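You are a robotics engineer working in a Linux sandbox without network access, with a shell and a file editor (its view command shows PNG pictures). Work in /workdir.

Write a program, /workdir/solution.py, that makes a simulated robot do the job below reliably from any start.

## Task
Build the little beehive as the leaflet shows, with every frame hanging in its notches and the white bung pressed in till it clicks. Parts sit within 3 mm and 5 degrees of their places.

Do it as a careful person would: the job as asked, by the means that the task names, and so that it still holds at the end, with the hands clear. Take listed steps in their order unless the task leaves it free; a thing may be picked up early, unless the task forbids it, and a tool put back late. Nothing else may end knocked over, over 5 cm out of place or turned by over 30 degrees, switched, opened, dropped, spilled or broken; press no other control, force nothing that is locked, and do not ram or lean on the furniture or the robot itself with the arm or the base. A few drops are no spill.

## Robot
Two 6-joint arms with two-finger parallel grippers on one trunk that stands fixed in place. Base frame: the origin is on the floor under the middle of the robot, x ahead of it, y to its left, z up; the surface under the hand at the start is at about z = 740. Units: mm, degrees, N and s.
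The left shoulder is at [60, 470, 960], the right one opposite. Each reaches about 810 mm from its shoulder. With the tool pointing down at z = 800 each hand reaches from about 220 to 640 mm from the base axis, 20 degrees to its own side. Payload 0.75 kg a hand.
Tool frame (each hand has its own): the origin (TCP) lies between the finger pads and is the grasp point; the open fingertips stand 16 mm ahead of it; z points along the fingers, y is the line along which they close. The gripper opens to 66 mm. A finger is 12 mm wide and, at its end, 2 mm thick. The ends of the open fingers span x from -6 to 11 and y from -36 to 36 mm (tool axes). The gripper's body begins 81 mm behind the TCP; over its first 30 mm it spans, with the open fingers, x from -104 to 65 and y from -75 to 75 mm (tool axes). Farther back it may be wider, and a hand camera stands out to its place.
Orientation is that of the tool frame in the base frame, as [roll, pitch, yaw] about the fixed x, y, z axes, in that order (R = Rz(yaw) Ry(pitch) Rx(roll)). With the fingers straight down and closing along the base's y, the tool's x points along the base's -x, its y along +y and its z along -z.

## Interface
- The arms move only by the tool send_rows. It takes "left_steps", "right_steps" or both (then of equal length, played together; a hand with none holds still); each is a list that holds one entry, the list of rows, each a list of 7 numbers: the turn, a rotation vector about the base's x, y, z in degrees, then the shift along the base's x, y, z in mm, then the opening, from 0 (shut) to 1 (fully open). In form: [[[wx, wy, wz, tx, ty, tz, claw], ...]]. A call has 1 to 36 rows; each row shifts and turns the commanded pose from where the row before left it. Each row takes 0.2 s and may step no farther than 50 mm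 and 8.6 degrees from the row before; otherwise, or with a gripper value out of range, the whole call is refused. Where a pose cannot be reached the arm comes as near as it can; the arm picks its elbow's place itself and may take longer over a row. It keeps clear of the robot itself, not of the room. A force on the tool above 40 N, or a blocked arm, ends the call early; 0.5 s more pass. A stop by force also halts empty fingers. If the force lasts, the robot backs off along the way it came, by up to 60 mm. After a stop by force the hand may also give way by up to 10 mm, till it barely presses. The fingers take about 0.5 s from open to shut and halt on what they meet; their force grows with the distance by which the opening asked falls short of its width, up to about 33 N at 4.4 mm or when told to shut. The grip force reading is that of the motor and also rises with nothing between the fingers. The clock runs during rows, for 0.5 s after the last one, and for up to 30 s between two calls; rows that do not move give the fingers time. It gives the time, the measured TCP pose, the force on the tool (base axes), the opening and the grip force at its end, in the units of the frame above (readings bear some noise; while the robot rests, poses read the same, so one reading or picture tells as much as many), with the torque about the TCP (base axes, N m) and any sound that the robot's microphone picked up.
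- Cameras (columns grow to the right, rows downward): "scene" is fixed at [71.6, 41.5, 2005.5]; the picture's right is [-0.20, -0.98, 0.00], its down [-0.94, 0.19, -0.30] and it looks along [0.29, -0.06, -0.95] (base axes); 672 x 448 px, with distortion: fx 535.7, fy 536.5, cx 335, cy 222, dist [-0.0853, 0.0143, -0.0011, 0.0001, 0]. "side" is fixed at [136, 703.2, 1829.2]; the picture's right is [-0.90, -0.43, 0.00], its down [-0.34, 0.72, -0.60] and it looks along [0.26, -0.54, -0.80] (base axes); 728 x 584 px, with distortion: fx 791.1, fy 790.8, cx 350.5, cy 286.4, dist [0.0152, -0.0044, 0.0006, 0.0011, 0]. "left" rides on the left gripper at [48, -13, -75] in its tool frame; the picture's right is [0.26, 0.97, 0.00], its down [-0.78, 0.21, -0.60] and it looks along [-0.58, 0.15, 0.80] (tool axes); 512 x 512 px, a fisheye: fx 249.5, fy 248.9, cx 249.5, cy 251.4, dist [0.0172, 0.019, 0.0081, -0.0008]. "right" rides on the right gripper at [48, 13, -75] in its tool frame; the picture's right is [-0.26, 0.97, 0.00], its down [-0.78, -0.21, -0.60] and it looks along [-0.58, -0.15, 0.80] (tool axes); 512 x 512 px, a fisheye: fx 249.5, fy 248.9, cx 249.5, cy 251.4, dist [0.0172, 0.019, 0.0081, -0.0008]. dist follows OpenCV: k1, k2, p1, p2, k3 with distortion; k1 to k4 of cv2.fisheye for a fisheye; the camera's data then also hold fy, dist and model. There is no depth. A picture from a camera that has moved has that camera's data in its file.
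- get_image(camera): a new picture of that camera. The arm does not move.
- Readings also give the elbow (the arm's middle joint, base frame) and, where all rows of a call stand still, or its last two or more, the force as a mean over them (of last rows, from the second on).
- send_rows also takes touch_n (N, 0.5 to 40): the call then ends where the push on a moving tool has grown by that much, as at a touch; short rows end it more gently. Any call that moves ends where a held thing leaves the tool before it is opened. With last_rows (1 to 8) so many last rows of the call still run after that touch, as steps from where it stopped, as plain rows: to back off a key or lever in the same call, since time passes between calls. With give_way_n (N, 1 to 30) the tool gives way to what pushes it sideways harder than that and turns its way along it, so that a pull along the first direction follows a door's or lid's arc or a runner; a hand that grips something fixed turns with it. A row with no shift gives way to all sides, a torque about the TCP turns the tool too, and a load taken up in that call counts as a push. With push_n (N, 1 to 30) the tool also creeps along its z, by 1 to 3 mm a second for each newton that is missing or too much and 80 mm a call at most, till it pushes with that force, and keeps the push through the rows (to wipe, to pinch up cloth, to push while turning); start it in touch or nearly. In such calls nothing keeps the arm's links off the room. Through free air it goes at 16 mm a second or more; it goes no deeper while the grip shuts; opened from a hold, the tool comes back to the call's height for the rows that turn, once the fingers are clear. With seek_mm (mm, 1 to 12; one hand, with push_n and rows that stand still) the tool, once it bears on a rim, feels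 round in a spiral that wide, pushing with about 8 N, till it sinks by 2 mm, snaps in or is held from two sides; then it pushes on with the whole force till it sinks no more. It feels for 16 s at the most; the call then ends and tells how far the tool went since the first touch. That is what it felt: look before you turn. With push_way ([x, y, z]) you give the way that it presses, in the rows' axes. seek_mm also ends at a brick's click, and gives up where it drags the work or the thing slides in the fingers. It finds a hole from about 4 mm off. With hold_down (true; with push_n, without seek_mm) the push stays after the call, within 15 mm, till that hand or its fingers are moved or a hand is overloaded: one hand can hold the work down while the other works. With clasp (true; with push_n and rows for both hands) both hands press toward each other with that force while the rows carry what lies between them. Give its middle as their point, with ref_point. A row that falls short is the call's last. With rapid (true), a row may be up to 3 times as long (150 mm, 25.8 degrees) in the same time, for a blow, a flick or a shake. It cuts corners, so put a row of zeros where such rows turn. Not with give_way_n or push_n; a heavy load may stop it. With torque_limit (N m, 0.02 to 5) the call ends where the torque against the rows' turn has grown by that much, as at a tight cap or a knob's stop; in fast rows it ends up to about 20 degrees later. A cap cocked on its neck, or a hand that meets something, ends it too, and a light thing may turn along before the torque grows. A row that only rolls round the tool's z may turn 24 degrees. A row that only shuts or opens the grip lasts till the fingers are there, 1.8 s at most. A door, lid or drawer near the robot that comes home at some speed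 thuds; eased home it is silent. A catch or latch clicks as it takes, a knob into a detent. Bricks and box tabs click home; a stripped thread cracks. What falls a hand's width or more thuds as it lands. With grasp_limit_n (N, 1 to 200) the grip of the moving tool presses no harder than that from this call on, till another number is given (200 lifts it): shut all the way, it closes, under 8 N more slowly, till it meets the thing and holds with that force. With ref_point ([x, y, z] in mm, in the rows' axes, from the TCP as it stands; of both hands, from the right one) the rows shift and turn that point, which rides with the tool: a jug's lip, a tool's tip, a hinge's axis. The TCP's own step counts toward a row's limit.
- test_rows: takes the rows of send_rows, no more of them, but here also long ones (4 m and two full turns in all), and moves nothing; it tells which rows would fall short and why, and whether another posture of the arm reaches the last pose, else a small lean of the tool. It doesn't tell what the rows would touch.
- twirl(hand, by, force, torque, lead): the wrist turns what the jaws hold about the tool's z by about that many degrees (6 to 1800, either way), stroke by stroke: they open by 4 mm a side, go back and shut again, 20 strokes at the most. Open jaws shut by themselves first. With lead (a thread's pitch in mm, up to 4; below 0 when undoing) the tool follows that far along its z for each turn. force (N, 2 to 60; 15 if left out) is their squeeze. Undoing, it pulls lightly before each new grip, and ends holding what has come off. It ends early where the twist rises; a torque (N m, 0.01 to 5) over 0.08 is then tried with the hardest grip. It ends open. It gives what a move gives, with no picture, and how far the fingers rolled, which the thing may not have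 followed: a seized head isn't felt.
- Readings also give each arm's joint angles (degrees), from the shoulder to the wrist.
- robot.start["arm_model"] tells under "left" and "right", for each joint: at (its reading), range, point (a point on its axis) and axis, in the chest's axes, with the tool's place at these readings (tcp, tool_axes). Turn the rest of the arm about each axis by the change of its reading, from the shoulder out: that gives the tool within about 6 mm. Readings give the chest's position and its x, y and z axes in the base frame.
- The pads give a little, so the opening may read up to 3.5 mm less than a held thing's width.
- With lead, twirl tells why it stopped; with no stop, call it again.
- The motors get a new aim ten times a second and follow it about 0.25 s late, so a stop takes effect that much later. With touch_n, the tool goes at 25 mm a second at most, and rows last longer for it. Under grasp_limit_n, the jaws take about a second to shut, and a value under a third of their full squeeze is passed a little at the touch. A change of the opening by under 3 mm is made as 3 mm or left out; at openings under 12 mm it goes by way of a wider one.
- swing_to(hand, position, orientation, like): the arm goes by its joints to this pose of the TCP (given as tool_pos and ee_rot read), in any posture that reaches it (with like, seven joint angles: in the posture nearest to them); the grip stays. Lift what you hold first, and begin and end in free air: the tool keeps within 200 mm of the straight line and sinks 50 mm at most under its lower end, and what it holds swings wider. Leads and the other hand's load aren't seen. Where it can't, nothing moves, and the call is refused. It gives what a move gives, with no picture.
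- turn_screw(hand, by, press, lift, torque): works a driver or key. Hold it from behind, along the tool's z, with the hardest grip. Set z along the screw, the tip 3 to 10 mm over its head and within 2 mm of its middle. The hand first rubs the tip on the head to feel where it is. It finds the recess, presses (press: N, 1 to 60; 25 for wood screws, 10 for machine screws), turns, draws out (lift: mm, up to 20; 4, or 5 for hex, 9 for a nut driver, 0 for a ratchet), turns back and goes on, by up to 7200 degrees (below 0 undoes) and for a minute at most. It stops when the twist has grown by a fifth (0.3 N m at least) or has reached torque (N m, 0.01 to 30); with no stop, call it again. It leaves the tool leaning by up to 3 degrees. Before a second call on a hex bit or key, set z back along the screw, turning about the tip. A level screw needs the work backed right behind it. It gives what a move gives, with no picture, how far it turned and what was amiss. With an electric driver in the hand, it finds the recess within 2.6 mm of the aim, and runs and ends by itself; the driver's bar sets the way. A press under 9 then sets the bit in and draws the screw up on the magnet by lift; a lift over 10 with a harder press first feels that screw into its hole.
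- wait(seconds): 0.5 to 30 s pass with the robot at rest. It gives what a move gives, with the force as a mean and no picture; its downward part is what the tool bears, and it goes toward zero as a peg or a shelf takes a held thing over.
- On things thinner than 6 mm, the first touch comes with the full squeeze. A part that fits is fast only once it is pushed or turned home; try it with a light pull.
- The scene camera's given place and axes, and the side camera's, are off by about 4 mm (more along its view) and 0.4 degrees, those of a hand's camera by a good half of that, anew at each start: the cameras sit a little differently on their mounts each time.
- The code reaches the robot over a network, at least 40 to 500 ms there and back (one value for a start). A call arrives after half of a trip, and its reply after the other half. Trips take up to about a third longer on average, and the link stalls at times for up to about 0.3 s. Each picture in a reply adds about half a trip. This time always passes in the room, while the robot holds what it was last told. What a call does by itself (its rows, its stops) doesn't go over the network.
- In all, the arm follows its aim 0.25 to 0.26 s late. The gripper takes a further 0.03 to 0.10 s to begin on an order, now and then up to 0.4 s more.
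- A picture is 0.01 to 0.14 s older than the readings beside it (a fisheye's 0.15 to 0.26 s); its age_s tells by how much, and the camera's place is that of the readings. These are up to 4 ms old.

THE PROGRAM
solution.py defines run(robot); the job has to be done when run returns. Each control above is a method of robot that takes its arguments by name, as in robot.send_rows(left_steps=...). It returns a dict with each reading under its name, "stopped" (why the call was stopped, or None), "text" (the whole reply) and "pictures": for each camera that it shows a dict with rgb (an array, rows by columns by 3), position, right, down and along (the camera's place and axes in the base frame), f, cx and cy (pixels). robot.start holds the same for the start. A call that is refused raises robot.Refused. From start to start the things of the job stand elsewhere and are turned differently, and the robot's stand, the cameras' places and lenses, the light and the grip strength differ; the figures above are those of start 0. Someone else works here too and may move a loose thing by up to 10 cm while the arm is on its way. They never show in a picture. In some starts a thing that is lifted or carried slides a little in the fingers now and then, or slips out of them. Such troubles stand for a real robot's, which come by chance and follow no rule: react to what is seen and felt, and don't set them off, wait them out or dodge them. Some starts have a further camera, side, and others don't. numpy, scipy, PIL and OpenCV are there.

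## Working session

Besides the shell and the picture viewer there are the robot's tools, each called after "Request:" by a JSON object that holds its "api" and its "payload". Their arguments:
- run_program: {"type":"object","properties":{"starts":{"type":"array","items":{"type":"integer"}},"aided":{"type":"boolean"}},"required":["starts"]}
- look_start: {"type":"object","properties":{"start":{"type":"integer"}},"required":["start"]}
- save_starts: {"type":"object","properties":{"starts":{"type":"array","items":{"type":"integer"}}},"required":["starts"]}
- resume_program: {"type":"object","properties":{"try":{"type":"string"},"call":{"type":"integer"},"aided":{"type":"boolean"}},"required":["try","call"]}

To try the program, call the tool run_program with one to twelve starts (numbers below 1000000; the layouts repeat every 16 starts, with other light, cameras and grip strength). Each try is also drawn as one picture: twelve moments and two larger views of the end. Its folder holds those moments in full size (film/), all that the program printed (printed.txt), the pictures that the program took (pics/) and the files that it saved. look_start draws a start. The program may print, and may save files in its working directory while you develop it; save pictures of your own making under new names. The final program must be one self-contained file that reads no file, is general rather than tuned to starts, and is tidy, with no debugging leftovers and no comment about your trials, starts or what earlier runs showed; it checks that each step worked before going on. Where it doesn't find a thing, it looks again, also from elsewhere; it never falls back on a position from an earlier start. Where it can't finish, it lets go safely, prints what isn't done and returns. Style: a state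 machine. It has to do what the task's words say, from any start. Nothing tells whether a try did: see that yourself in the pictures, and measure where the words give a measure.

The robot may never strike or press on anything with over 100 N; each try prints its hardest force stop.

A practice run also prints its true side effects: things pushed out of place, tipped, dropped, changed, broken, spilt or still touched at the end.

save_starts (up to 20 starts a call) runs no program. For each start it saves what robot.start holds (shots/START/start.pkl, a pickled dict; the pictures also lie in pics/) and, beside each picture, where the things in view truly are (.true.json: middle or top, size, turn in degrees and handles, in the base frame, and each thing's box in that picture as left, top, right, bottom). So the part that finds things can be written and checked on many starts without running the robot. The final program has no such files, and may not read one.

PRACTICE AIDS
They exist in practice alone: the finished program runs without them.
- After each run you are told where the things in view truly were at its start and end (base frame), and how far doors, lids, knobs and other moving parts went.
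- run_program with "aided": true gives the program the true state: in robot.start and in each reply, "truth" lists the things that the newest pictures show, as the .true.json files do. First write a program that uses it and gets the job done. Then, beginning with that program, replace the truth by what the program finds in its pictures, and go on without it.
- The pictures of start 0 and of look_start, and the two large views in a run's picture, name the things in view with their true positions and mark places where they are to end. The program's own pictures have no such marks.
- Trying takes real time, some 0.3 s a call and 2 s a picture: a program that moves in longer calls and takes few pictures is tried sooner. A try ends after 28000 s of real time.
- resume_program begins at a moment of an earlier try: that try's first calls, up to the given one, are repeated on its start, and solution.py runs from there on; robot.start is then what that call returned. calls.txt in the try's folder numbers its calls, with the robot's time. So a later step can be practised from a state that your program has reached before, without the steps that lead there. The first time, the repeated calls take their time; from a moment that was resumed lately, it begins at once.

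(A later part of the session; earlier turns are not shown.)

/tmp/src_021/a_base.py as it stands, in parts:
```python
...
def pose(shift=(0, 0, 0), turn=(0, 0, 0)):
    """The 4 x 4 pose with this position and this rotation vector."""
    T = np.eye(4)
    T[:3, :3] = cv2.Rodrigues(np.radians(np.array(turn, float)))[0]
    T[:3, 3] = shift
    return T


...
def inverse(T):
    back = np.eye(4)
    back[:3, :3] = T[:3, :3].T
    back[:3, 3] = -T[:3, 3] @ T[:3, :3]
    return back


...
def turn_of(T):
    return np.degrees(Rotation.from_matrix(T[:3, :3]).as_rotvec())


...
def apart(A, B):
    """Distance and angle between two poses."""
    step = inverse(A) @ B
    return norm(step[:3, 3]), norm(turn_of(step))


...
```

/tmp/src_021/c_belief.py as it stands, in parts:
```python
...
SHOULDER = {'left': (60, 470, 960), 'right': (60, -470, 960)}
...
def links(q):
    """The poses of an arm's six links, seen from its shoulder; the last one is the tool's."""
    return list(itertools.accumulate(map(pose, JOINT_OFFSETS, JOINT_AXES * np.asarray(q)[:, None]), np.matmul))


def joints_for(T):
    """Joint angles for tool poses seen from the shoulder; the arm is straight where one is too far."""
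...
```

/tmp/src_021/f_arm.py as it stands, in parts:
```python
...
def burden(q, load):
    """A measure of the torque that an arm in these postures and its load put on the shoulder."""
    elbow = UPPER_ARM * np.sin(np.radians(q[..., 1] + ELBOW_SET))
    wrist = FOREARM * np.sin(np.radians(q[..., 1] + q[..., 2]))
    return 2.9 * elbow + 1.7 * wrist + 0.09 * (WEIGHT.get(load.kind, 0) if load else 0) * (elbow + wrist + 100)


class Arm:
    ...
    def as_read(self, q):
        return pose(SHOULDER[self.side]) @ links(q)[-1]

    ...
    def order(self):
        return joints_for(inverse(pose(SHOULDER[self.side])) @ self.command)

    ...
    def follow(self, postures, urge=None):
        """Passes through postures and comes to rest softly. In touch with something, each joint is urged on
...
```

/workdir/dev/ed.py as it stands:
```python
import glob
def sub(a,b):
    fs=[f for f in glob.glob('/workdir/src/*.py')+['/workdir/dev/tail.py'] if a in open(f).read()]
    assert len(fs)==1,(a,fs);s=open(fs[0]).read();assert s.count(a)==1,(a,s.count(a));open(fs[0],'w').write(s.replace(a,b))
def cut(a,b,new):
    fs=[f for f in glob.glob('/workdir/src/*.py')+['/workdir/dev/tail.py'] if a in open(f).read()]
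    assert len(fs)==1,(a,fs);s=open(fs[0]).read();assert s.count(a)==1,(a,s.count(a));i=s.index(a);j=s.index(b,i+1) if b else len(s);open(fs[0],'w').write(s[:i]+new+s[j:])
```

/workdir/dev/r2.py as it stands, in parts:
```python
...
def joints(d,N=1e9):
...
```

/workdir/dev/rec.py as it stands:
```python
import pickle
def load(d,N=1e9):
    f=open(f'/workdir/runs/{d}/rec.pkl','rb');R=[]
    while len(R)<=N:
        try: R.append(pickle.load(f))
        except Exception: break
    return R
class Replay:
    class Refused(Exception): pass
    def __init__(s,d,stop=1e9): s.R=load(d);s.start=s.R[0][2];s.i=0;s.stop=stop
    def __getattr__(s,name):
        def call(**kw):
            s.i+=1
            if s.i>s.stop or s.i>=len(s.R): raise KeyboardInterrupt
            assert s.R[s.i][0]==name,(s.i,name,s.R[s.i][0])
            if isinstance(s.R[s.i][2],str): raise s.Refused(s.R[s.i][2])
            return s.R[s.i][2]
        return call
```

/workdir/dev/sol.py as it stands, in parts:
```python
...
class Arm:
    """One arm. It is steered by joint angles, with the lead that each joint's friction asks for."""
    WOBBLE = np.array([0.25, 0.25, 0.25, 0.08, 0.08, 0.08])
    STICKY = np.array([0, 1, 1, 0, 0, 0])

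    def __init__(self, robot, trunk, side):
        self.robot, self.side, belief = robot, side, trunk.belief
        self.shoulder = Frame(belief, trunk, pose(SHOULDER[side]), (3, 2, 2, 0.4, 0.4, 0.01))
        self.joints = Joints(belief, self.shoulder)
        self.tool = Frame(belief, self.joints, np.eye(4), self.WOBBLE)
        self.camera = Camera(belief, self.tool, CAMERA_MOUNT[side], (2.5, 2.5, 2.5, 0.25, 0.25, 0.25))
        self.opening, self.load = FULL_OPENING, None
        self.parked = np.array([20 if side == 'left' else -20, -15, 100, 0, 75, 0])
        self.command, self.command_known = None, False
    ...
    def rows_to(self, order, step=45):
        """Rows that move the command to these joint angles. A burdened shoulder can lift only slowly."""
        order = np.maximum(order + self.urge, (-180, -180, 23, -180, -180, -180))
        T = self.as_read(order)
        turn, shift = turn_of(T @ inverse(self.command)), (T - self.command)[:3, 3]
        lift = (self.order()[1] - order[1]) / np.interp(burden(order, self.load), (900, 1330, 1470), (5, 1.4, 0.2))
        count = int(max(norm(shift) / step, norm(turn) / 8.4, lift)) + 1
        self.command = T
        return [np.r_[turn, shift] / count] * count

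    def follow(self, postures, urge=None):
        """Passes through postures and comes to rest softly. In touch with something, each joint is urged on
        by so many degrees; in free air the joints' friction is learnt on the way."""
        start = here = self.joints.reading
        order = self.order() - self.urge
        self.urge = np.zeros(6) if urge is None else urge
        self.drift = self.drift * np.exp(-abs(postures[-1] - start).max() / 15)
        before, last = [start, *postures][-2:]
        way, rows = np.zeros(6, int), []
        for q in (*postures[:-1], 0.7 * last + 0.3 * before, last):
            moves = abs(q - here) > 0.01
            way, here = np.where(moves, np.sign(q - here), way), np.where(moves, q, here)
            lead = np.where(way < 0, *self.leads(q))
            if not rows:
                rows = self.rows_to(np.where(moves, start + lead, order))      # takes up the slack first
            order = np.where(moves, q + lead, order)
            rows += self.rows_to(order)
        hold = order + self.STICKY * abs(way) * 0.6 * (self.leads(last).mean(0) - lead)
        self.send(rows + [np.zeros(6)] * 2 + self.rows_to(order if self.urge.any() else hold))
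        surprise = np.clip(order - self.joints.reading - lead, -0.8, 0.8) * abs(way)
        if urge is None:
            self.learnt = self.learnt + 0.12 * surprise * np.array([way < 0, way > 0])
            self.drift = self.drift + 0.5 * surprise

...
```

```bash
cd /workdir/dev && export OMP_NUM_THREADS=1; cat r2.py | cut -c1-260; ./jl 021_start143 378 425 | cut -c1-200
```

```text
import sys;sys.path[:0]=['/workdir','/workdir/dev']
import rec,numpy as np
from sol import *
np.set_printoptions(suppress=True,precision=2,linewidth=200,floatmode='fixed',sign=' ')
def joints(d,N=1e9):
    C={};out=[];Q={}
    for n,(name,kw,r) in enumerate(rec.load(d,N)):
        if isinstance(r,str): continue
        if name=='swing_to': C[kw['hand']]=pose(kw['position'],Rotation.from_euler('xyz',kw['orientation'],degrees=True).as_rotvec(degrees=True))
        if name=='send_rows':
            s='left' if 'left_steps' in kw else 'right';S=inverse(pose(SHOULDER[s]));O=[joints_for(S@C[s])]
            for row in kw[s+'_steps'][0]:
                p=C[s][:3,3]+row[3:6];C[s]=pose(turn=row[:3])@C[s];C[s][:3,3]=p;O.append(joints_for(S@C[s]))
            T=S@pose(r[s+'_tool_pos'],Rotation.from_euler('xyz',r[s+'_ee_rot'],degrees=True).as_rotvec(degrees=True))
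            q=joints_for(T);out.append(dict(n=n,s=s,O=np.array(O),q=q,q0=Q.get(s,q),t=r['time'],F=r[s+'_contact_force'],w=r[s+'_gripper_width'],stop=r['stopped']));Q[s]=q
        if name=='get_image' and kw['camera'] in SHOULDER and out:
            s=kw['camera'];q=joints_for(inverse(pose(SHOULDER[s]))@Picture.given_pose(r['pictures'][s])@inverse(CAMERA_MOUNT[s]))
            if out[-1]['s']==s: out[-1]['later']=q
    return out
if __name__=='__main__':
    for e in joints(sys.argv[1],int(sys.argv[3])):
        if int(sys.argv[2])<=e['n']<=int(sys.argv[3]): print(e['n'],len(e['O'])-1,'do',(e['O'][-1]-e['O'][0])[:5],'dq',(e['q']-e['q0'])[:5],'lead',(e['O'][-1]-e['q'])[:5],np.int32(e['F']),e['w'])

    print(e['q'])
378 8 do [-.04 -.00 -.06 .30 .10] dq [-.08 -.06 .21 .58 .01] lead [1.24 -2.32 .39 .64 -1.12] [2 0 -3] 2.0
380 23 do [-8.66 24.22 -70.20 -22.24 27.83] dq [-8.17 24.95 -72.09 -21.15 28.63] lead [.75 -3.05 2.28 -.45 -1.92] [-2 0 -1] 2.0
381 26 do [-48.71 55.72 -39.84 -53.21 -25.38] dq [-49.35 55.27 -39.25 -52.52 -24.48] lead [.04 -1.12 -.53 -.07 -.43] [-7 3 0] 65.7
384 9 do [1.32 -1.19 2.46 -.10 -2.75] dq [1.05 -.44 2.71 -.13 -2.86] lead [1.02 -3.80 2.03 -.42 -1.82] [-7 -3 -5] 2.0
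385 8 do [-.96 -.27 .25 -.15 -.27] dq [-.69 -.12 .07 -.33 -.30] lead [.74 -3.95 2.21 -.24 -1.79] [4 1 -1] 2.0
386 8 do [.98 -.23 .22 .04 -.09] dq [.66 -.58 .59 .41 -.17] lead [1.06 -3.60 1.85 -.60 -1.71] [7 4 0] 2.0
387 8 do [-.88 .07 .13 -.18 .01] dq [-.57 .06 -.07 -.48 .11] lead [.74 -3.59 2.05 -.30 -1.81] [1 0 -2] 2.0
390 8 do [.85 .07 .00 .34 .10] dq [.47 .03 -.11 .69 .37] lead [1.12 -3.55 2.16 -.66 -2.08] [-2 0 -4] 2.0
391 8 do [-.77 .01 .11 -.52 -.16] dq [-.44 -.09 .24 -.59 -.34] lead [.79 -3.44 2.03 -.58 -1.90] [-8 -3 -5] 2.0
392 7 do [.79 .03 .01 .02 .01] dq [.56 .05 -.09 -.03 .15] lead [1.03 -3.46 2.13 -.52 -2.04] [-6 -4 -4] 2.0
393 7 do [-.76 -.00 .06 .02 -.07] dq [-.52 .00 .15 -.19 -.36] lead [.79 -3.47 2.04 -.32 -1.76] [-9 -5 -6] 2.0
396 7 do [.69 -.09 .11 .41 .05] dq [.47 -.04 -.07 .42 -.04] lead [1.02 -3.51 2.22 -.33 -1.67] [1 0 -1] 2.0
397 7 do [-.68 -.03 .09 -.31 .08] dq [-.40 .03 -.12 -.17 .21] lead [.74 -3.57 2.43 -.46 -1.81] [13 8 3] 2.0
398 7 do [.63 -.05 .16 -.01 -.06] dq [.38 -.03 .41 -.16 .18] lead [.99 -3.59 2.18 -.32 -2.05] [-10 -5 -7] 2.0
399 7 do [-.61 -.03 -.07 -.00 -.15] dq [-.33 .03 -.10 .02 -.35] lead [.70 -3.64 2.21 -.34 -1.84] [6 3 0] 2.0
402 7 do [.55 -.04 .01 .40 .03] dq [.24 -.02 .07 .55 .07] lead [1.02 -3.66 2.15 -.49 -1.88] [3 2 -2] 2.0
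403 7 do [-.53 -.02 -.04 -.38 .00] dq [-.23 .09 -.15 -.52 -.03] lead [.72 -3.76 2.27 -.35 -1.85] [-8 -4 -5] 2.0
404 7 do [.53 -.08 .08 .00 -.00] dq [.20 -.15 -.05 .12 .18] lead [1.05 -3.69 2.39 -.47 -2.04] [-8 -6 -5] 2.0
405 7 do [.00 -.01 .12 .11 -.11] dq [.04 .06 .16 .12 .03] lead [1.01 -3.75 2.35 -.49 -2.18] [-9 -5 -6] 2.0
408 7 do [-.53 -.07 .05 -.05 -.11] dq [-.29 -.04 .06 -.22 -.24] lead [.77 -3.78 2.34 -.32 -2.05] [-6 -3 -4] 2.0
409 7 do [.54 -.04 .02 .23 .02] dq [.33 .11 -.21 .24 .04] lead [.98 -3.93 2.57 -.33 -2.06] [9 6 0] 2.0
410 6 do [-.63 -.00 .00 .20 1.68] dq [-.44 -.08 .16 .29 1.64] lead [.79 -3.85 2.41 -.43 -2.02] [-9 -4 -7] 2.0
411 7 do [.63 -.03 .02 -.53 -1.98] dq [.37 -.09 .19 -.49 -2.05] lead [1.05 -3.80 2.24 -.46 -1.95] [12 7 2] 2.0
414 6 do [-.55 .00 .00 .45 1.59] dq [-.29 .06 -.31 .16 1.72] lead [.79 -3.86 2.55 -.18 -2.08] [-11 -4 -6] 2.0
415 7 do [.54 -.01 .01 -.29 -1.77] dq [.25 -.02 .30 .05 -1.98] lead [1.08 -3.84 2.26 -.52 -1.88] [12 6 1] 2.0
416 6 do [-.53 .00 .00 .43 1.54] dq [-.19 .12 -.23 .16 1.54] lead [.74 -3.95 2.49 -.24 -1.87] [-2 -1 -4] 2.0
417 6 do [.51 -.00 -1.60 -.52 -1.02] dq [.12 .09 -2.45 -.17 -.50] lead [1.12 -4.04 3.34 -.59 -2.39] [13 7 2] 2.0
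420 8 do [.03 .22 1.55 -.16 -.21] dq [.15 -.15 1.90 -.49 -.48] lead [1.01 -3.68 2.99 -.26 -2.12] [1 1 -1] 2.0
421 6 do [-.40 -.04 .34 .30 1.03] dq [-.16 .03 .86 .40 .94] lead [.78 -3.75 2.47 -.35 -2.03] [-9 -5 -5] 2.0
422 6 do [.41 -.05 -1.09 -.26 -1.25] dq [.24 .03 -1.56 -.14 -1.15] lead [.95 -3.83 2.94 -.47 -2.13] [14 7 4] 2.0
425 7 do [-.35 .08 .77 -.09 1.13] dq [-.18 -.05 1.32 -.12 .92] lead [.78 -3.69 2.39 -.45 -1.92] [-3 -1 -2] 2.0
[30.16 42.14 46.20 22.21 70.93 -44.57]
```

```bash
cd /workdir/dev && export OMP_NUM_THREADS=1; cat > of.py <<'E'
"""finds where the tracked command loses the robot's"""
from r2 import *
import glob
for p in sorted(glob.glob('/workdir/runs/'+sys.argv[1])):
    d=p.split('/')[-1];E=joints(d);o=''
    for s in SHOULDER:
        e=[x for x in E if x['s']==s];L=np.array([x['O'][-1]-x['q'] for x in e])[:,[0,3,4,5]];M=ndimage.median_filter(L,(9,1));bad=abs(M).max(1)>.45
        st=np.flatnonzero(np.diff(np.r_[0,bad,0]))
        o+=''.join(f' {s[0]}:{e[a]["n"]}-{e[b-1]["n"]}({abs(M[a:b]).max():.1f})' for a,b in st.reshape(-1,2) if b-a>12)
    print(d,o,flush=True)
E
python3 of.py '021*'
```

```text
021_start128  l:190-220(1.0) l:332-372(1.4) l:603-639(0.7) r:521-782(0.8)
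021_start129  l:678-693(1.0) l:710-745(1.7)
021_start130  l:678-731(0.8) r:747-789(1.2) r:812-890(1.9) r:915-943(1.0)
021_start133  l:776-808(0.6)
021_start135  l:754-957(1.3) r:884-897(0.6)
021_start137  r:754-773(0.7) r:809-852(1.3)
021_start138  l:665-681(0.6)
021_start139  l:649-667(2.1) r:849-877(0.6)
021_start140  l:113-145(0.7) l:842-969(1.1) r:542-560(1.0) r:664-912(0.7) r:1014-1063(0.9)
021_start141  r:851-881(1.1)
021_start142  l:631-696(1.1)
021_start143  l:771-980(0.9) l:982-1108(1.3) r:236-1109(7.7)
```

```bash
cd /workdir/dev && export OMP_NUM_THREADS=1; cat > of2.py <<'E'
from r2 import *
d,s,a,b=sys.argv[1],sys.argv[2],int(sys.argv[3]),int(sys.argv[4])
np.set_printoptions(precision=1)
for e in joints(d,b):
    if e['s'][0]==s and a<=e['n']<=b:
        C=links(e['O'][-1])[-1];T=links(e['q'])[-1]
        print(e['n'],len(e['O'])-1,np.int32(e['q']),'lead',e['O'][-1]-e['q'],'dp',(C-T)[:3,3],'dr',turn_of(C@inverse(T)))
E
f(){ python3 of2.py "$@" | sed -E 's/  */ /g; s/([^0-9])0\./\1./g; s/\[ /[/g'; }; f 021_start143 r 0 366 | awk 'NR%2==0'; echo; f 021_start139 l 636 670
```

```text
12 35 [58 2 121 -27 70 124] lead [.3 -1.0 -.0 -.0 .1 .3] dp [-.5 1.5 4.9] dr [.8 -.6 -.0]
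21 7 [57 51 41 -25 74 65] lead [.1 -2.2 -.6 -.4 .3 -.2] dp [1.3 2.6 28.4] dr [1.9 -1.7 .3]
23 6 [57 51 40 -25 75 65] lead [-.1 -2.4 -.0 -.1 -.4 .1] dp [2.9 1.7 26.5] dr [2.4 -1.6 -.0]
25 6 [57 53 45 -26 69 68] lead [-.1 -1.3 -.8 -.3 .4 -.0] dp [3.4 2.0 19.4] dr [1.3 -1.2 -.2]
28 7 [57 53 45 -26 69 68] lead [-.2 -2.4 -.1 -.1 .1 -.2] dp [3.4 1.3 26.1] dr [1.8 -1.3 .0]
30 6 [57 53 45 -26 69 68] lead [.1 -2.3 .1 -.2 -.3 .0] dp [1.4 3.6 24.4] dr [2.0 -1.4 .2]
32 3 [57 53 45 -26 69 68] lead [.0 -1.8 .3 -.4 -.3 -.1] dp [2.0 1.7 18.1] dr [1.2 -1.2 .3]
35 25 [27 25 95 33 42 -66] lead [.1 -.6 -.5 .6 .1 -1.3] dp [2.4 4.0 9.3] dr [.8 -1.4 .9]
39 12 [19 32 84 33 71 -109] lead [.3 -.8 .0 .3 -.0 -1.4] dp [-.6 3.6 6.8] dr [.9 -1.3 1.4]
43 1 [25 30 87 34 68 -107] lead [-.0 -1.3 -.3 .1 -.1 -.2] dp [3.4 1.7 12.0] dr [.8 -1.6 .1]
45 10 [25 27 83 32 74 -103] lead [.0 -2.0 -.3 .2 .2 -.3] dp [1.5 1.6 18.3] dr [1.2 -2.0 .3]
62 36 [-19 -14 100 0 75 0] lead [-.2 -1.5 -.0 .2 .1 -.4] dp [-3.9 .9 9.3] dr [-.5 -1.4 .2]
66 30 [21 -5 115 45 54 -78] lead [-.0 -.5 -.0 .4 .2 -.1] dp [-1.1 .7 4.4] dr [.5 -.3 .1]
176 16 [24 40 59 55 87 -98] lead [.1 -1.3 -.5 .4 .1 -.2] dp [-.6 1.7 15.5] dr [1.2 -1.5 .2]
222 7 [35 48 43 0 79 7] lead [-.2 -2.5 -.2 -.1 .1 -.0] dp [3.1 -1.0 26.8] dr [1.4 -2.1 -.2]
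224 10 [35 49 49 0 73 7] lead [-.2 -1.2 -.2 -.0 -.1 -.2] dp [3.4 -.0 13.8] dr [.8 -1.2 -.0]
227 3 [35 48 48 0 73 7] lead [-.1 -1.7 -.1 -.0 -.2 -.2] dp [3.1 1.1 18.3] dr [1.1 -1.6 .1]
230 18 [28 52 41 -3 78 38] lead [-1.4 -.4 .2 -1.0 -.0 .1] dp [8.0 -16.0 3.4] dr [-.7 -.7 -1.4]
234 27 [44 41 63 -5 83 132] lead [.1 -.7 -.2 .1 -.1 1.8] dp [1.1 2.3 6.9] dr [.7 -1.0 -1.8]
238 7 [49 47 52 0 91 174] lead [.1 -3.4 -.8 .9 .4 4.4] dp [.8 7.4 35.5] dr [2.9 -2.3 -4.3]
242 2 [49 47 52 1 91 168] lead [.1 -1.6 -.6 .1 .2 6.5] dp [1.8 3.6 17.1] dr [.6 -1.9 -6.4]
244 10 [48 45 47 1 97 160] lead [.6 -1.6 -1.4 .5 .8 7.0] dp [-3.4 6.9 21.6] dr [1.1 -1.8 -6.4]
265 32 [-20 -13 98 0 74 -7] lead [.7 -2.9 1.1 -.8 -.0 7.2] dp [-9.0 4.9 10.8] dr [1.0 -2.3 -6.2]
306 27 [-20 -13 98 0 74 -7] lead [.5 -2.8 .5 -.7 .5 7.3] dp [-9.5 4.0 13.2] dr [1.1 -2.3 -6.4]
357 19 [36 15 110 39 51 -100] lead [1.3 -1.7 1.1 .6 -1.3 7.3] dp [-6.5 5.6 7.4] dr [-.2 2.3 -6.0]
360 8 [37 16 113 42 47 -102] lead [1.4 -2.3 .9 .2 -1.4 7.5] dp [-5.3 6.6 11.9] dr [-.0 1.7 -5.8]
362 8 [37 16 113 41 47 -101] lead [1.4 -2.3 .8 .3 -1.3 7.5] dp [-5.1 6.9 12.8] dr [.2 1.7 -5.9]
364 8 [37 21 114 46 42 -107] lead [1.3 -2.2 .9 .9 -1.4 6.9] dp [-3.4 7.3 12.5] dr [.3 1.7 -6.0]
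366 8 [37 21 114 46 42 -107] lead [1.3 -2.2 1.0 1.1 -1.5 6.8] dp [-3.6 7.3 12.2] dr [.4 1.7 -6.1]

637 7 [-52 49 59 16 34 -20] lead [-.1 -.8 -1.1 .5 .5 -.4] dp [3.4 -3.2 16.2] dr [-1.0 -1.1 .2]
640 1 [-52 49 59 16 34 -20] lead [-.2 -1.5 -.9 .3 .4 .0] dp [2.3 -4.6 23.4] dr [-1.4 -1.5 -.1]
641 3 [-52 49 59 16 35 -20] lead [-.2 -1.6 -.8 .0 .2 -.0] dp [2.1 -5.3 23.8] dr [-1.7 -1.4 -.1]
642 10 [-52 46 56 14 40 -18] lead [-.1 -2.1 -.8 .2 .6 .1] dp [1.6 -2.4 29.2] dr [-1.6 -1.6 -.0]
643 3 [-52 46 56 14 41 -18] lead [-.1 -2.1 -.7 .1 .5 .1] dp [1.4 -2.8 29.3] dr [-1.8 -1.6 -.1]
647 30 [-29 -13 145 58 21 -74] lead [-.0 -1.1 -.2 -1.0 .2 1.2] dp [.7 -.6 6.4] dr [-.3 -.7 -.1]
649 8 [-29 -11 147 68 19 -86] lead [-.2 -.1 -.1 -.2 .1 .6] dp [.4 -1.1 1.5] dr [.2 -.2 -.4]
650 6 [-29 -11 147 67 20 -84] lead [-.2 -.3 -.2 -.4 .5 .4] dp [.5 -.0 2.3] dr [.1 -.3 .1]
651 6 [-29 -11 147 67 20 -84] lead [.1 -.3 -.2 -.4 .1 .7] dp [1.2 -.1 2.6] dr [-.0 -.3 -.1]
652 10 [-29 -2 149 103 18 -122] lead [.1 -.7 -.2 -1.7 .2 2.1] dp [1.2 1.1 3.7] dr [.3 -.4 .1]
653 6 [-29 -2 150 104 18 -123] lead [-.3 -.7 -.2 -1.7 .6 1.6] dp [1.6 -.3 4.8] dr [.2 -.7 .2]
654 6 [-29 -2 150 104 19 -123] lead [-.4 -.7 -.2 -2.5 .4 2.6] dp [.6 -.4 3.9] dr [.3 -.4 .0]
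655 6 [-29 -2 150 101 18 -120] lead [-.2 -.6 -.2 -.4 .3 .4] dp [2.1 -1.4 4.7] dr [-.2 -.8 -.0]
657 6 [-29 -2 150 103 18 -121] lead [.2 -.7 -.2 -1.0 .1 1.1] dp [2.1 .5 4.4] dr [-.1 -.6 .2]
658 6 [-29 -2 150 103 18 -121] lead [.3 -.7 -.2 -.7 -.1 .9] dp [2.3 .9 4.4] dr [-.2 -.6 .2]
659 6 [-29 -2 150 104 18 -122] lead [.2 -.7 -.3 -2.0 -.2 1.9] dp [1.4 .4 3.8] dr [-.3 -.2 .3]
660 6 [-29 -2 150 104 18 -123] lead [-.0 -.6 -.2 -1.8 -.2 2.1] dp [.8 -1.0 3.4] dr [-.0 -.2 -.3]
661 1 [-29 -2 150 105 18 -124] lead [.0 -.8 -.5 -2.5 .0 2.8] dp [2.4 -.3 5.1] dr [.1 -.5 .0]
662 3 [-29 -2 150 105 18 -124] lead [.1 -.8 -.5 -2.3 -.1 2.7] dp [2.5 -.5 5.2] dr [.0 -.5 -.1]
664 8 [-28 -7 148 86 18 -104] lead [-.3 -1.3 -.8 -2.2 .5 2.1] dp [4.2 -2.6 10.5] dr [-.5 -1.3 .2]
665 6 [-29 -7 148 87 18 -104] lead [-.2 -1.2 -.7 -2.0 .2 2.1] dp [3.3 -3.0 9.2] dr [-.5 -1.1 -.2]
666 6 [-29 -7 148 86 18 -104] lead [-.1 -1.2 -.6 -2.4 .1 2.5] dp [3.0 -2.3 8.7] dr [-.5 -.9 -.1]
667 6 [-29 -7 148 85 18 -103] lead [-.3 -1.2 -.6 -2.1 .5 2.3] dp [3.2 -2.2 9.2] dr [-.2 -1.1 -.1]
670 36 [-55 50 37 12 55 -17] lead [-.1 -.5 -.9 .3 .3 .1] dp [.0 -1.5 11.8] dr [-.7 -.9 -.1]
```

```bash
cd /workdir/dev && export OMP_NUM_THREADS=1; python3 - <<'E'
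import rec
R=list(rec.load('021_start143',246))
for n in (236,238,240):
    name,kw,r=R[n];print(n,name,[k for k in r if not k.startswith(('left','right'))]);print(r['text'][:120].replace('\n',' | '),'...',r['text'][-330:].replace('\n',' | '))
print([ (j['range']) for j in R[0][2]['arm_model']['right']['joints']] if 'joints' in R[0][2]['arm_model']['right'] else R[0][2]['arm_model']['right'])
E
f(){ python3 of2.py "$@" | sed -E 's/  */ /g; s/([^0-9])0\./\1./g; s/\[ /[/g'; }; f 021_start135 l 742 800 | tail -12; echo; f 021_start130 r 740 760 | head -8;  echo; f 021_start137 r 795 815
```

```text
236 send_rows ['stopped', 'text', 'time', 'chest position', 'chest axes', 'truth', 'pictures']
time: 477.7 | left_tool_pos: [386.9, 590.9, 1103.5] | left_ee_rot: [-179.7, 20.3, -159.6] | left_contact_force: [4.1, 0.7, 0.8 ... .01, 0.08] | right_gripper_width: 24.4 | right_gripper_force: 33.0 | right_joint angles: [49.9, 47.5, 0.0, 52.5, 0.4, 91.4, 174.3] | right_elbow: [227.9, -270.1, 1119.0] | right joints allow a turn about the tool's z of: [0.0, -350.0] | chest position: [0.0, -0.1, 960.1] | chest axes: [[1.0, 0.0, -0.0001], [0.0, 1.0, 0.0], [0.0001, 0.0, 1.0]]
238 send_rows ['stopped', 'text', 'time', 'chest position', 'chest axes', 'truth', 'pictures']
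time: 480.1 | left_tool_pos: [386.9, 590.9, 1103.5] | left_ee_rot: [-179.7, 20.3, -159.6] | left_contact_force: [4.0, 0.7, 0.2 ... 0.1, 0.2] | right_gripper_width: 24.1 | right_gripper_force: 33.3 | right_joint angles: [49.7, 47.4, 0.0, 52.5, 0.9, 91.3, 174.6] | right_elbow: [229.1, -271.1, 1119.1] | right joints allow a turn about the tool's z of: [0.0, -350.0] | chest position: [-0.1, -0.1, 960.1] | chest axes: [[1.0, 0.0, -0.0001], [0.0, 1.0, 0.0], [0.0001, 0.0, 1.0]]
240 send_rows ['stopped', 'text', 'time', 'chest position', 'chest axes', 'truth', 'pictures']
time: 482.6 | left_tool_pos: [386.9, 590.9, 1103.5] | left_ee_rot: [-179.7, 20.3, -159.6] | left_contact_force: [4.4, 1.4, 2.0 ... .04, 0.2] | right_gripper_width: 24.1 | right_gripper_force: 33.3 | right_joint angles: [49.4, 47.3, 0.0, 52.4, 1.6, 91.5, 174.7] | right_elbow: [229.9, -272.1, 1119.9] | right joints allow a turn about the tool's z of: [0.0, -350.0] | chest position: [-0.1, -0.1, 960.1] | chest axes: [[1.0, 0.0, -0.0001], [0.0, 1.0, 0.0], [0.0001, 0.0, 1.0]]
{'at': [53.34, 23.94, 0.0, 62.43, -0.03, 94.52, 53.26], 'range': [[-175.0, 175.0], [-104.0, 70.0], [0.0, 0.0], [2.0, 178.0], [-175.0, 175.0], [-105.0, 126.0], [-175.0, 175.0]], 'point': [[60.0, -470.0, -48.0], [60.0, -470.0, 0.0], [60.0, -470.0, 0.0], [165.2, -328.7, 250.0], [284.4, -168.6, 262.7], [344.0, -88.5, 269.0], [343.0, -89.9, 164.3]], 'axis': [[0.0, 0.0, 1.0], [-0.8021, 0.5971, 0.0], [0.0, 0.0, 0.0], [-0.8021, 0.5971, 0.0], [0.5959, 0.8005, 0.0633], [-0.8021, 0.5972, -0.0005], [-0.0089, -0.0127, -0.9999]], 'slides': [False, False, False, False, False, False, False], 'tcp': [342.3, -91.1, 69.3], 'tool_axes': [[-1.0, -0.0004, 0.0081], [-0.0005, 0.9999, -0.0127], [-0.0081, -0.0127, -0.9999]]}
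743 10 [-50 44 61 -28 51 50] lead [.4 -1.3 -.1 -.6 -.2 .8] dp [4.6 -.4 15.4] dr [-1.5 -1.0 -.0]
744 6 [-50 44 60 -28 52 51] lead [.3 -1.3 .2 -.3 -.2 .2] dp [3.5 .4 13.9] dr [-1.2 -.7 .3]
745 6 [-50 44 60 -28 52 50] lead [.1 -1.4 .6 -.2 -.4 .1] dp [1.0 .2 11.6] dr [-.9 -.6 .2]
746 6 [-50 44 61 -28 52 50] lead [.1 -1.3 .3 -.4 -.4 .5] dp [1.8 -1.1 12.9] dr [-1.2 -.9 .0]
749 7 [-50 45 61 -28 50 51] lead [.3 -1.3 .6 -.6 -.5 .7] dp [3.3 .5 12.0] dr [-1.2 -.8 .2]
752 1 [-50 45 61 -28 51 50] lead [.2 -1.7 .4 -.5 -.7 .6] dp [3.6 -1.3 17.6] dr [-1.7 -1.3 .1]
753 3 [-50 45 61 -28 51 51] lead [.2 -1.8 .5 -.3 -.8 .4] dp [3.8 -.9 17.2] dr [-1.6 -1.3 .4]
754 10 [-50 42 57 -26 56 47] lead [.4 -2.2 -.2 -.3 .1 .3] dp [3.7 .3 25.0] dr [-1.9 -1.4 .1]
755 3 [-50 42 57 -26 57 47] lead [.3 -2.2 -.1 -.3 -.0 .3] dp [3.7 .1 25.1] dr [-2.0 -1.4 .2]
759 30 [19 -15 100 0 75 0] lead [.4 -1.1 -.2 -.0 -.2 .0] dp [-2.3 1.7 7.9] dr [.5 -1.4 .4]
779 24 [-24 36 71 -60 64 92] lead [.2 -1.0 -.3 -.5 .3 .7] dp [.8 -.1 12.9] dr [-1.1 -1.4 -.3]

747 36 [19 21 115 -42 48 114] lead [-.3 -.3 .7 -.6 -.9 .6] dp [-.6 -2.1 -.6] dr [.2 -.5 .1]
748 2 [19 21 115 -42 48 114] lead [-.3 -.8 .5 -.7 -.8 .5] dp [1.8 -1.6 3.4] dr [.3 -1.1 .1]
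750 8 [19 24 116 -44 45 117] lead [-.4 -.7 .4 -.7 -.7 .5] dp [2.3 -2.5 3.8] dr [.3 -1.1 -.1]
751 6 [18 24 116 -44 45 117] lead [-.5 -.7 .4 -.7 -.8 .6] dp [2.4 -2.5 3.3] dr [.4 -1.1 -.1]
752 10 [18 30 116 -48 41 123] lead [-.2 -.7 -.3 -.8 -.6 .8] dp [6.9 .8 5.6] dr [.5 -1.7 .0]
753 6 [18 30 116 -49 41 124] lead [-.5 -.7 -.3 -.7 -.9 .6] dp [7.1 -.5 5.2] dr [.8 -1.6 -.1]
755 6 [18 29 116 -49 41 124] lead [-.4 -.6 -.2 -.8 -.8 .5] dp [6.9 -.1 5.0] dr [.6 -1.5 .2]
756 6 [18 30 116 -49 40 124] lead [-.3 -.7 -.2 -.8 -.7 .0] dp [6.5 .8 5.1] dr [.5 -1.3 .7]

796 8 [26 35 87 -28 70 123] lead [-.2 -1.1 .3 -.4 -.4 -.1] dp [3.0 -1.1 7.6] dr [.3 -1.1 .2]
797 6 [26 35 87 -28 70 123] lead [-.2 -1.1 .3 -.5 .0 -.1] dp [2.0 -2.3 8.1] dr [-.0 -.9 .1]
798 6 [26 35 87 -28 70 123] lead [-.2 -1.1 .3 -.6 .1 -.1] dp [2.0 -2.8 8.4] dr [-.2 -.8 .1]
799 6 [26 35 87 -28 70 123] lead [-.2 -1.1 .3 -.2 -.2 -.1] dp [2.0 -1.8 7.6] dr [.3 -.9 .0]
800 10 [26 39 87 -29 66 125] lead [-.3 -1.2 .5 -.4 -.6 .0] dp [3.4 -1.6 7.4] dr [.4 -1.2 .1]
801 6 [26 39 87 -29 66 125] lead [-.4 -1.2 .5 -.1 -.2 -.1] dp [1.8 -2.7 7.3] dr [.4 -.7 -.2]
802 6 [26 39 88 -28 66 125] lead [-.4 -1.2 .2 -.3 -.2 -.3] dp [3.9 -2.2 8.5] dr [.3 -1.0 .2]
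803 6 [26 39 88 -29 66 126] lead [-.1 -1.2 .2 -.3 -.5 -.2] dp [4.0 .5 8.2] dr [.6 -1.2 .4]
805 1 [26 39 88 -29 66 125] lead [-.2 -1.7 .2 -.3 -.3 -.0] dp [4.9 -.5 12.3] dr [.6 -1.6 .1]
806 3 [26 39 88 -29 66 125] lead [-.2 -1.7 .3 -.4 -.4 .0] dp [5.0 -.6 12.3] dr [.6 -1.7 .1]
808 8 [26 36 88 -28 68 124] lead [-.2 -2.4 -.2 -.4 .2 -.2] dp [6.4 .0 19.8] dr [.7 -2.2 .0]
809 6 [26 36 87 -28 69 124] lead [-.1 -2.4 -.2 -.7 -.4 .0] dp [8.7 1.7 19.6] dr [.9 -2.9 .4]
810 6 [26 36 87 -28 68 124] lead [-.1 -2.4 .1 -.8 -.8 .1] dp [8.8 1.1 18.7] dr [.9 -3.0 .5]
811 6 [26 36 87 -28 68 124] lead [-.4 -2.4 .1 -.4 -.5 -.4] dp [7.2 -.4 18.5] dr [1.0 -2.4 .4]
814 35 [44 43 47 18 64 -40] lead [-.1 -1.9 .6 .8 -1.2 -.7] dp [.4 1.9 19.3] dr [2.2 -1.5 .2]
```

```bash
cd /workdir/dev && export OMP_NUM_THREADS=1; sed -n 700,703p ../runs/021_start130/calls.txt | cut -c1-400; cat > of3.py <<'E'
from r2 import *
import pickle,os
def light(d):
    f=f'/tmp/light_{d}.pkl'
    if not os.path.exists(f): pickle.dump([(n,k,{a:b for a,b in r.items() if a not in('pictures','truth')} if isinstance(r,dict) else r) for n,k,r in rec.load(d,1e9)],open(f,'wb'))
    return pickle.load(open(f,'rb'))
def J2(R,f):
    C={};out={'left':[],'right':[]}
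    for n,(name,kw,r) in enumerate(R):
        if isinstance(r,str): continue
        if name=='swing_to': C[kw['hand']]=pose(kw['position'],Rotation.from_euler('xyz',kw['orientation'],degrees=True).as_rotvec(degrees=True))
        if name=='send_rows':
            s='left' if 'left_steps' in kw else 'right';S=inverse(pose(SHOULDER[s]))
            for row in kw[s+'_steps'][0]:
                row=f(np.array(row));p=C[s][:3,3]+row[3:6];C[s]=pose(turn=row[:3])@C[s];C[s][:3,3]=p
            q=joints_for(S@pose(r[s+'_tool_pos'],Rotation.from_euler('xyz',r[s+'_ee_rot'],degrees=True).as_rotvec(degrees=True)))
            out[s].append(np.r_[n,joints_for(S@C[s])-q,q])
    return {k:np.array(v) for k,v in out.items()}
if __name__=='__main__':
  for d in ('021_start130','021_start137','021_start135'):
    R=light(d)
    for nm,f in dict(none=lambda r:r,r3=lambda r:r.round(3),r2=lambda r:r.round(2),r1=lambda r:r.round(1),r21=lambda r:np.r_[r[:3].round(2),r[3:].round(1)]).items():
        o=J2(R,f);print(d,nm,*[np.median(abs(v[len(v)//2:,[1,4,5,6]]),0) for v in o.values()])
E
python3 of3.py
```

```text
700 1230.8 s send_rows
701 1232.5 s send_rows
702 1234.3 s send_rows
703 1234.4 s get_image
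021_start130 none [ 0.29  0.21  0.26  0.39] [ 0.20  0.33  0.61  0.27]
021_start130 r3 [ 0.30  0.20  0.25  0.38] [ 0.20  0.32  0.61  0.26]
021_start130 r2 [ 0.29  0.18  0.28  0.37] [ 0.18  0.31  0.42  0.33]
021_start130 r1 [ 0.37  1.06  2.76  3.19] [ 0.42  2.84  2.80  2.14]
021_start130 r21 [ 0.11  0.19  0.16  0.15] [ 0.07  0.22  0.23  0.16]
021_start137 none [ 0.11  0.19  0.19  0.20] [ 0.17  0.27  0.49  0.27]
021_start137 r3 [ 0.11  0.18  0.18  0.20] [ 0.16  0.26  0.47  0.25]
021_start137 r2 [ 0.12  0.15  0.19  0.20] [ 0.16  0.21  0.51  0.18]
021_start137 r1 [ 0.35  1.01  0.41  0.79] [ 0.17  0.65  1.37  0.57]
021_start137 r21 [ 0.10  0.16  0.18  0.17] [ 0.08  0.16  0.22  0.11]
021_start135 none [ 0.28  0.34  0.28  0.41] [ 0.11  0.19  0.27  0.26]
021_start135 r3 [ 0.28  0.34  0.27  0.40] [ 0.11  0.18  0.27  0.28]
021_start135 r2 [ 0.29  0.37  0.27  0.40] [ 0.10  0.23  0.26  0.13]
021_start135 r1 [ 0.76  3.55  2.09  3.76] [ 0.38  1.66  4.47  1.72]
021_start135 r21 [ 0.10  0.28  0.20  0.19] [ 0.08  0.19  0.15  0.10]
```

```bash
cd /workdir/dev && export OMP_NUM_THREADS=1; cat > of.py <<'E'
"""finds where the tracked command loses the robot's"""
from of3 import *
import glob
r21=lambda r:np.r_[r[:3].round(2),r[3:].round(1)]
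if __name__=='__main__':
  for p in sorted(sum((glob.glob('/workdir/runs/'+a) for a in sys.argv[1:]),[])):
    d=p.split('/')[-1];o=''
    for s,v in J2(light(d),r21).items():
        L=v[:,[1,4,5,6]]*np.c_[np.ones(len(v)),np.sin(np.radians(v[:,11])),np.ones(len(v)),np.sin(np.radians(v[:,11]))];M=ndimage.median_filter(L,(11,1));bad=abs(M).max(1)>.3
        st=np.flatnonzero(np.diff(np.r_[0,bad,0]))
        o+=''.join(f' {s[0]}:{v[a,0]:.0f}-{v[b-1,0]:.0f}({abs(M[a:b]).max():.1f})' for a,b in st.reshape(-1,2) if b-a>14)
    if o: print(d,o,flush=True)
E
python3 of.py '020*' '021*'
```

```text
020_start100  l:65-94(0.5)
020_start102  l:148-177(0.4)
020_start109  l:46-75(0.4) r:393-434(0.4) r:696-742(0.7) r:836-867(0.6)
020_start117  l:1363-1575(0.4) r:869-900(1.4)
020_start97  r:944-986(0.5)
020_start98  l:373-407(0.4)
020_start99  l:34-59(0.6)
021_start129  l:104-138(0.4)
021_start130  l:56-90(0.4)
021_start138  l:56-83(0.6)
021_start139  l:56-96(0.5) l:407-450(0.5)
021_start140  l:73-96(0.4)
021_start143  r:236-1109(7.3)
```

```bash
cd /workdir/dev && export OMP_NUM_THREADS=1; python3 - <<'E'
from ed import *
cut("        order = np.maximum(order + self.urge, (-180","    def follow(",'''        order = np.clip(order + self.urge, *self.RANGE)
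        T, rows = self.as_read(order), []
        distance, angle = apart(self.command, T)
        lift = (self.order()[1] - order[1]) / np.interp(burden(order, self.load), (900, 1330, 1470), (5, 1.4, 0.2))
        for left in range(int(max(distance / step, angle / 8.4, lift)) + 1, 0, -1):
            here = self.command[:3, 3]      # the robot takes a row to 0.01 degrees and 0.1 mm
            turn, shift = np.round(turn_of(T @ inverse(self.command)) / left, 2), np.round((T[:3, 3] - here) / left, 1)
            self.command = pose(here + shift, turn) @ pose(-here) @ self.command
            rows.append(np.r_[turn, shift])
        return rows

''')
sub("""    STICKY = np.array([0, 1, 1, 0, 0, 0])
""","""    STICKY = np.array([0, 1, 1, 0, 0, 0])
    RANGE = (-173, -102, 23, -173, -103, -173), (173, 69.5, 176, 173, 125, 173)
""")
E
sed -i "s/for row in kw\[s+'_steps'\]\[0\]:$/for row in kw[s+'_steps'][0]:\n                row=np.r_[np.round(row[:3],2),np.round(row[3:],1)]/" r2.py
./lg 021_start141 300 418 | cut -c1-120; ./lg 021_start129 385 460 | cut -c1-120
```

```text
300 plan 1 [464.9 45.2 -109.7]
300 == take gate left grip [-.0 -11.2 56.5] tilt 20 lean 0 slide .0 cost .0
316 == carry gate
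321 == insert gate
324 z112 [-.9 -.4 1.5 -.3 .0 -.1] hand [-.4 .6 -2.9] Fz .0 T-B [1.1 -.8 -1.6] tilt 2
327 z62 [.5 .5 -1.3 -.2 -.1 -.0] hand [-.3 .6 -2.9] Fz 1.3 T-B [1.0 -.2 -1.2] tilt 2
330 z42 [-.2 .1 -.4 -.0 .1 .2] hand [-.2 .6 -2.9] Fz .9 T-B [1.1 -.2 -1.0] tilt 2
333 z38 [-.9 -.3 .9 .0 .6 -.1] hand [-.1 .6 -3.0] Fz 1.8 T-B [1.0 -.4 -1.3] tilt 2
336 z26 [-4.1 .1 10.6 .1 1.0 .0] hand [-.1 .7 -3.0] Fz 7.4 T-B [.7 -.3 -1.2] tilt 1
339 z26 [-4.5 .6 10.2 .5 1.1 .1] hand [-.1 .6 -3.0] Fz 20.0 T-B [1.3 -.3 -.8] tilt 2
343 z112 [.5 .1 -1.1 -.3 -.0 -.1] hand [-.3 .6 -3.0] Fz -.7 T-B [.7 -.3 -1.0] tilt 2
347 z62 [.8 .1 -1.9 -.1 -.3 -.1] hand [-.3 .7 -2.9] Fz -1.2 T-B [1.2 -.0 -.6] tilt 2
350 z42 [-.3 -.6 -.3 .2 .1 .1] hand [-.2 .6 -2.9] Fz -.3 T-B [1.6 -.4 -1.0] tilt 2
353 z38 [-.3 -1.0 .8 -.1 .5 .1] hand [-.1 .7 -3.0] Fz .3 T-B [.4 -.2 -1.2] tilt 2
356 z26 [-4.9 .4 10.6 .4 .9 .0] hand [-.1 .7 -3.1] Fz 1.9 T-B [.9 .2 -1.2] tilt 2
359 z26 [-5.2 .4 10.2 .6 1.3 .3] hand [-.1 .6 -3.1] Fz 18.8 T-B [.9 .1 -.7] tilt 2
362 z112 [-.5 -.6 1.3 -.3 .2 .2] hand [-.3 .5 -3.0] Fz .9 T-B [1.3 .1 -1.4] tilt 2
365 z62 [.7 -.1 -1.6 -.2 -.3 -.3] hand [-.3 .6 -3.0] Fz -2.9 T-B [.7 -.1 -.9] tilt 2
368 z42 [.2 -.3 .1 -.1 -.1 -.1] hand [-.2 .6 -3.0] Fz .2 T-B [.6 -.0 -.6] tilt 2
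371 z38 [1.1 -1.0 -.9 -.0 .1 .2] hand [-.1 .5 -3.1] Fz -1.0 T-B [1.4 -.5 -.5] tilt 2
374 z38 [.4 -1.1 -.7 .1 .3 .2] hand [-.2 .5 -3.0] Fz .1 T-B [1.2 -.2 -.7] tilt 2
377 z26 [-6.4 .1 10.6 .5 1.3 .4] hand [-.2 .5 -3.0] Fz 8.1 T-B [1.2 .2 -1.1] tilt 2
380 z26 [-5.5 -.5 10.2 .5 1.3 .2] hand [-.0 .1 -3.1] Fz 21.6 T-B [1.2 -.2 -.7] tilt 3
383 z112 [-.8 -3.4 -1.9 -2.9 .2 -.1] hand [-.0 1.9 -.6] Fz -1.0 T-B [1.0 -.2 -1.5] tilt 4
389 z112 [-1.5 .9 3.4 .2 .3 -.1] hand [-.1 1.9 -.6] Fz 1.3 T-B [.9 .1 -1.4] tilt 1
393 z112 [1.1 -.4 -.4 -.1 -.2 -.1] hand [-.1 1.9 -.5] Fz -1.3 T-B [1.0 -.1 -.6] tilt 1
396 z62 [.4 -.1 1.1 -.2 -.1 -.1] hand [-.1 2.0 -.5] Fz .8 T-B [1.2 -.6 -.5] tilt 1
399 z42 [-.3 .2 .4 -.1 .2 .1] hand [.0 2.0 -.5] Fz 1.8 T-B [1.4 -.3 -.9] tilt 2
402 z38 [-1.8 -.5 2.1 -.0 .2 .0] hand [.0 2.0 -.4] Fz 1.9 T-B [1.3 -.5 -.5] tilt 2
405 z38 [1.2 -.8 -1.9 .1 -.2 .1] hand [.1 1.9 -.5] Fz -.1 T-B [1.1 .2 -.5] tilt 2
408 z26 [.1 -.4 -.6 .3 -.1 -.2] hand [.2 1.8 -.7] Fz 3.1 T-B [1.8 -.6 -1.0] tilt 1
411 z-0 [1.0 -.7 .8 -.4 -.2 .2] hand [-.5 2.0 .2] Fz 9.3 T-B [.9 -1.0 -.9] tilt 1
411 == release gate
414 == check gate
417 CHECK gate [-.1 .4 -.4 .4 .2 .1] T-B [.5 -.2 .5] tilt 0
417 == choose gate
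418 plan 1 [464.5 45.1 -109.8]
418 == take feeder right grip [2.8 .0 89.0] tilt 20 lean 0 slide .0 cost .0
385 z42 [.3 -.3 -1.7 -.1 -.3 .1] hand [-1.4 -.6 -2.2] Fz .8 T-B [1.5 .9 -.7] tilt 3
388 z38 [-.6 -.4 1.5 .2 .2 -.2] hand [-1.2 -.6 -2.6] Fz -.5 T-B [1.2 1.3 -.9] tilt 2
391 z26 [-3.9 .4 10.5 .7 1.0 .3] hand [-1.1 -.5 -2.7] Fz 6.2 T-B [1.2 1.5 -1.0] tilt 2
394 z26 [-4.2 .3 10.3 .2 .8 .0] hand [-1.1 -.5 -2.8] Fz 12.4 T-B [1.0 1.1 .0] tilt 1
398 z112 [-.6 1.5 1.5 .2 .4 .1] hand [-1.2 -.5 -2.8] Fz 1.4 T-B [.6 1.1 -.5] tilt 1
401 z62 [-.8 -.3 -1.0 .2 .1 .1] hand [-1.2 -.5 -2.8] Fz .1 T-B [.7 1.0 -.4] tilt 2
407 z42 [-2.1 -1.0 -1.2 -.2 .0 .3] hand [-1.1 -.6 -2.7] Fz -1.0 T-B [1.4 1.5 -.3] tilt 2
412 z42 [.1 .4 .7 .4 -.5 -.2] hand [-1.2 -.6 -2.7] Fz -1.8 T-B [.8 1.4 -.1] tilt 3
415 z38 [-.4 -.6 -.0 .2 .1 .1] hand [-1.0 -.6 -2.9] Fz -.2 T-B [1.0 1.4 -.3] tilt 2
418 z26 [-.9 .3 9.7 .5 .2 .3] hand [-1.0 -.7 -2.9] Fz 8.5 T-B [1.5 1.2 -.2] tilt 1
421 z26 [-.9 .4 9.6 .5 .6 .3] hand [-.9 -.7 -3.1] Fz 19.1 T-B [.4 -.7 -.2] tilt 1
424 z112 [.2 1.4 1.7 -.2 .3 .2] hand [-1.0 -.7 -3.0] Fz 1.3 T-B [.2 -.2 -.7] tilt 1
427 z62 [-.3 .1 -.4 -.1 .1 .1] hand [-1.0 -.8 -2.9] Fz 1.2 T-B [.7 -.4 -1.1] tilt 2
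432 z42 [-.3 -.5 .8 .1 .1 .1] hand [-1.0 -.8 -2.9] Fz 1.4 T-B [.9 .3 -.2] tilt 2
435 z38 [-1.4 -.6 1.6 .2 .6 .3] hand [-.9 -.8 -3.0] Fz 3.1 T-B [.6 -.3 -1.0] tilt 2
438 z38 [-.8 -1.5 .6 -.1 .5 .4] hand [-.8 -.8 -3.1] Fz .5 T-B [1.3 .3 -1.0] tilt 1
441 z38 [-.8 -1.5 .8 -.2 .6 .2] hand [-.8 -.8 -3.1] Fz .8 T-B [1.3 .3 -1.2] tilt 2
444 z38 [.0 -1.5 .0 -.4 .5 .2] hand [-.8 -.9 -3.1] Fz 1.3 T-B [.3 -.1 -.5] tilt 1
447 z26 [-.8 -.6 10.1 .1 .2 .5] hand [-.8 -.9 -3.1] Fz 9.1 T-B [.8 .1 -.7] tilt 1
450 z26 [.2 -.4 -7.2 -.5 .6 .6] hand [-.9 -.9 -2.5] Fz 3.2 T-B [.6 -.3 -.5] tilt 0
453 z-0 [-.6 -.5 .6 .3 .1 .3] hand [-1.0 -.8 -2.6] Fz 11.2 T-B [-.4 .4 -.5] tilt 1
453 == release gate
456 == check gate
459 CHECK gate [-.4 .6 -.1 .9 .1 .0] T-B [-.0 -.1 .3] tilt 1
459 == choose gate
460 plan 4 [530.9 25.3 -101.6] fee->(511,15,-117)
460 == slide_hive feeder
```

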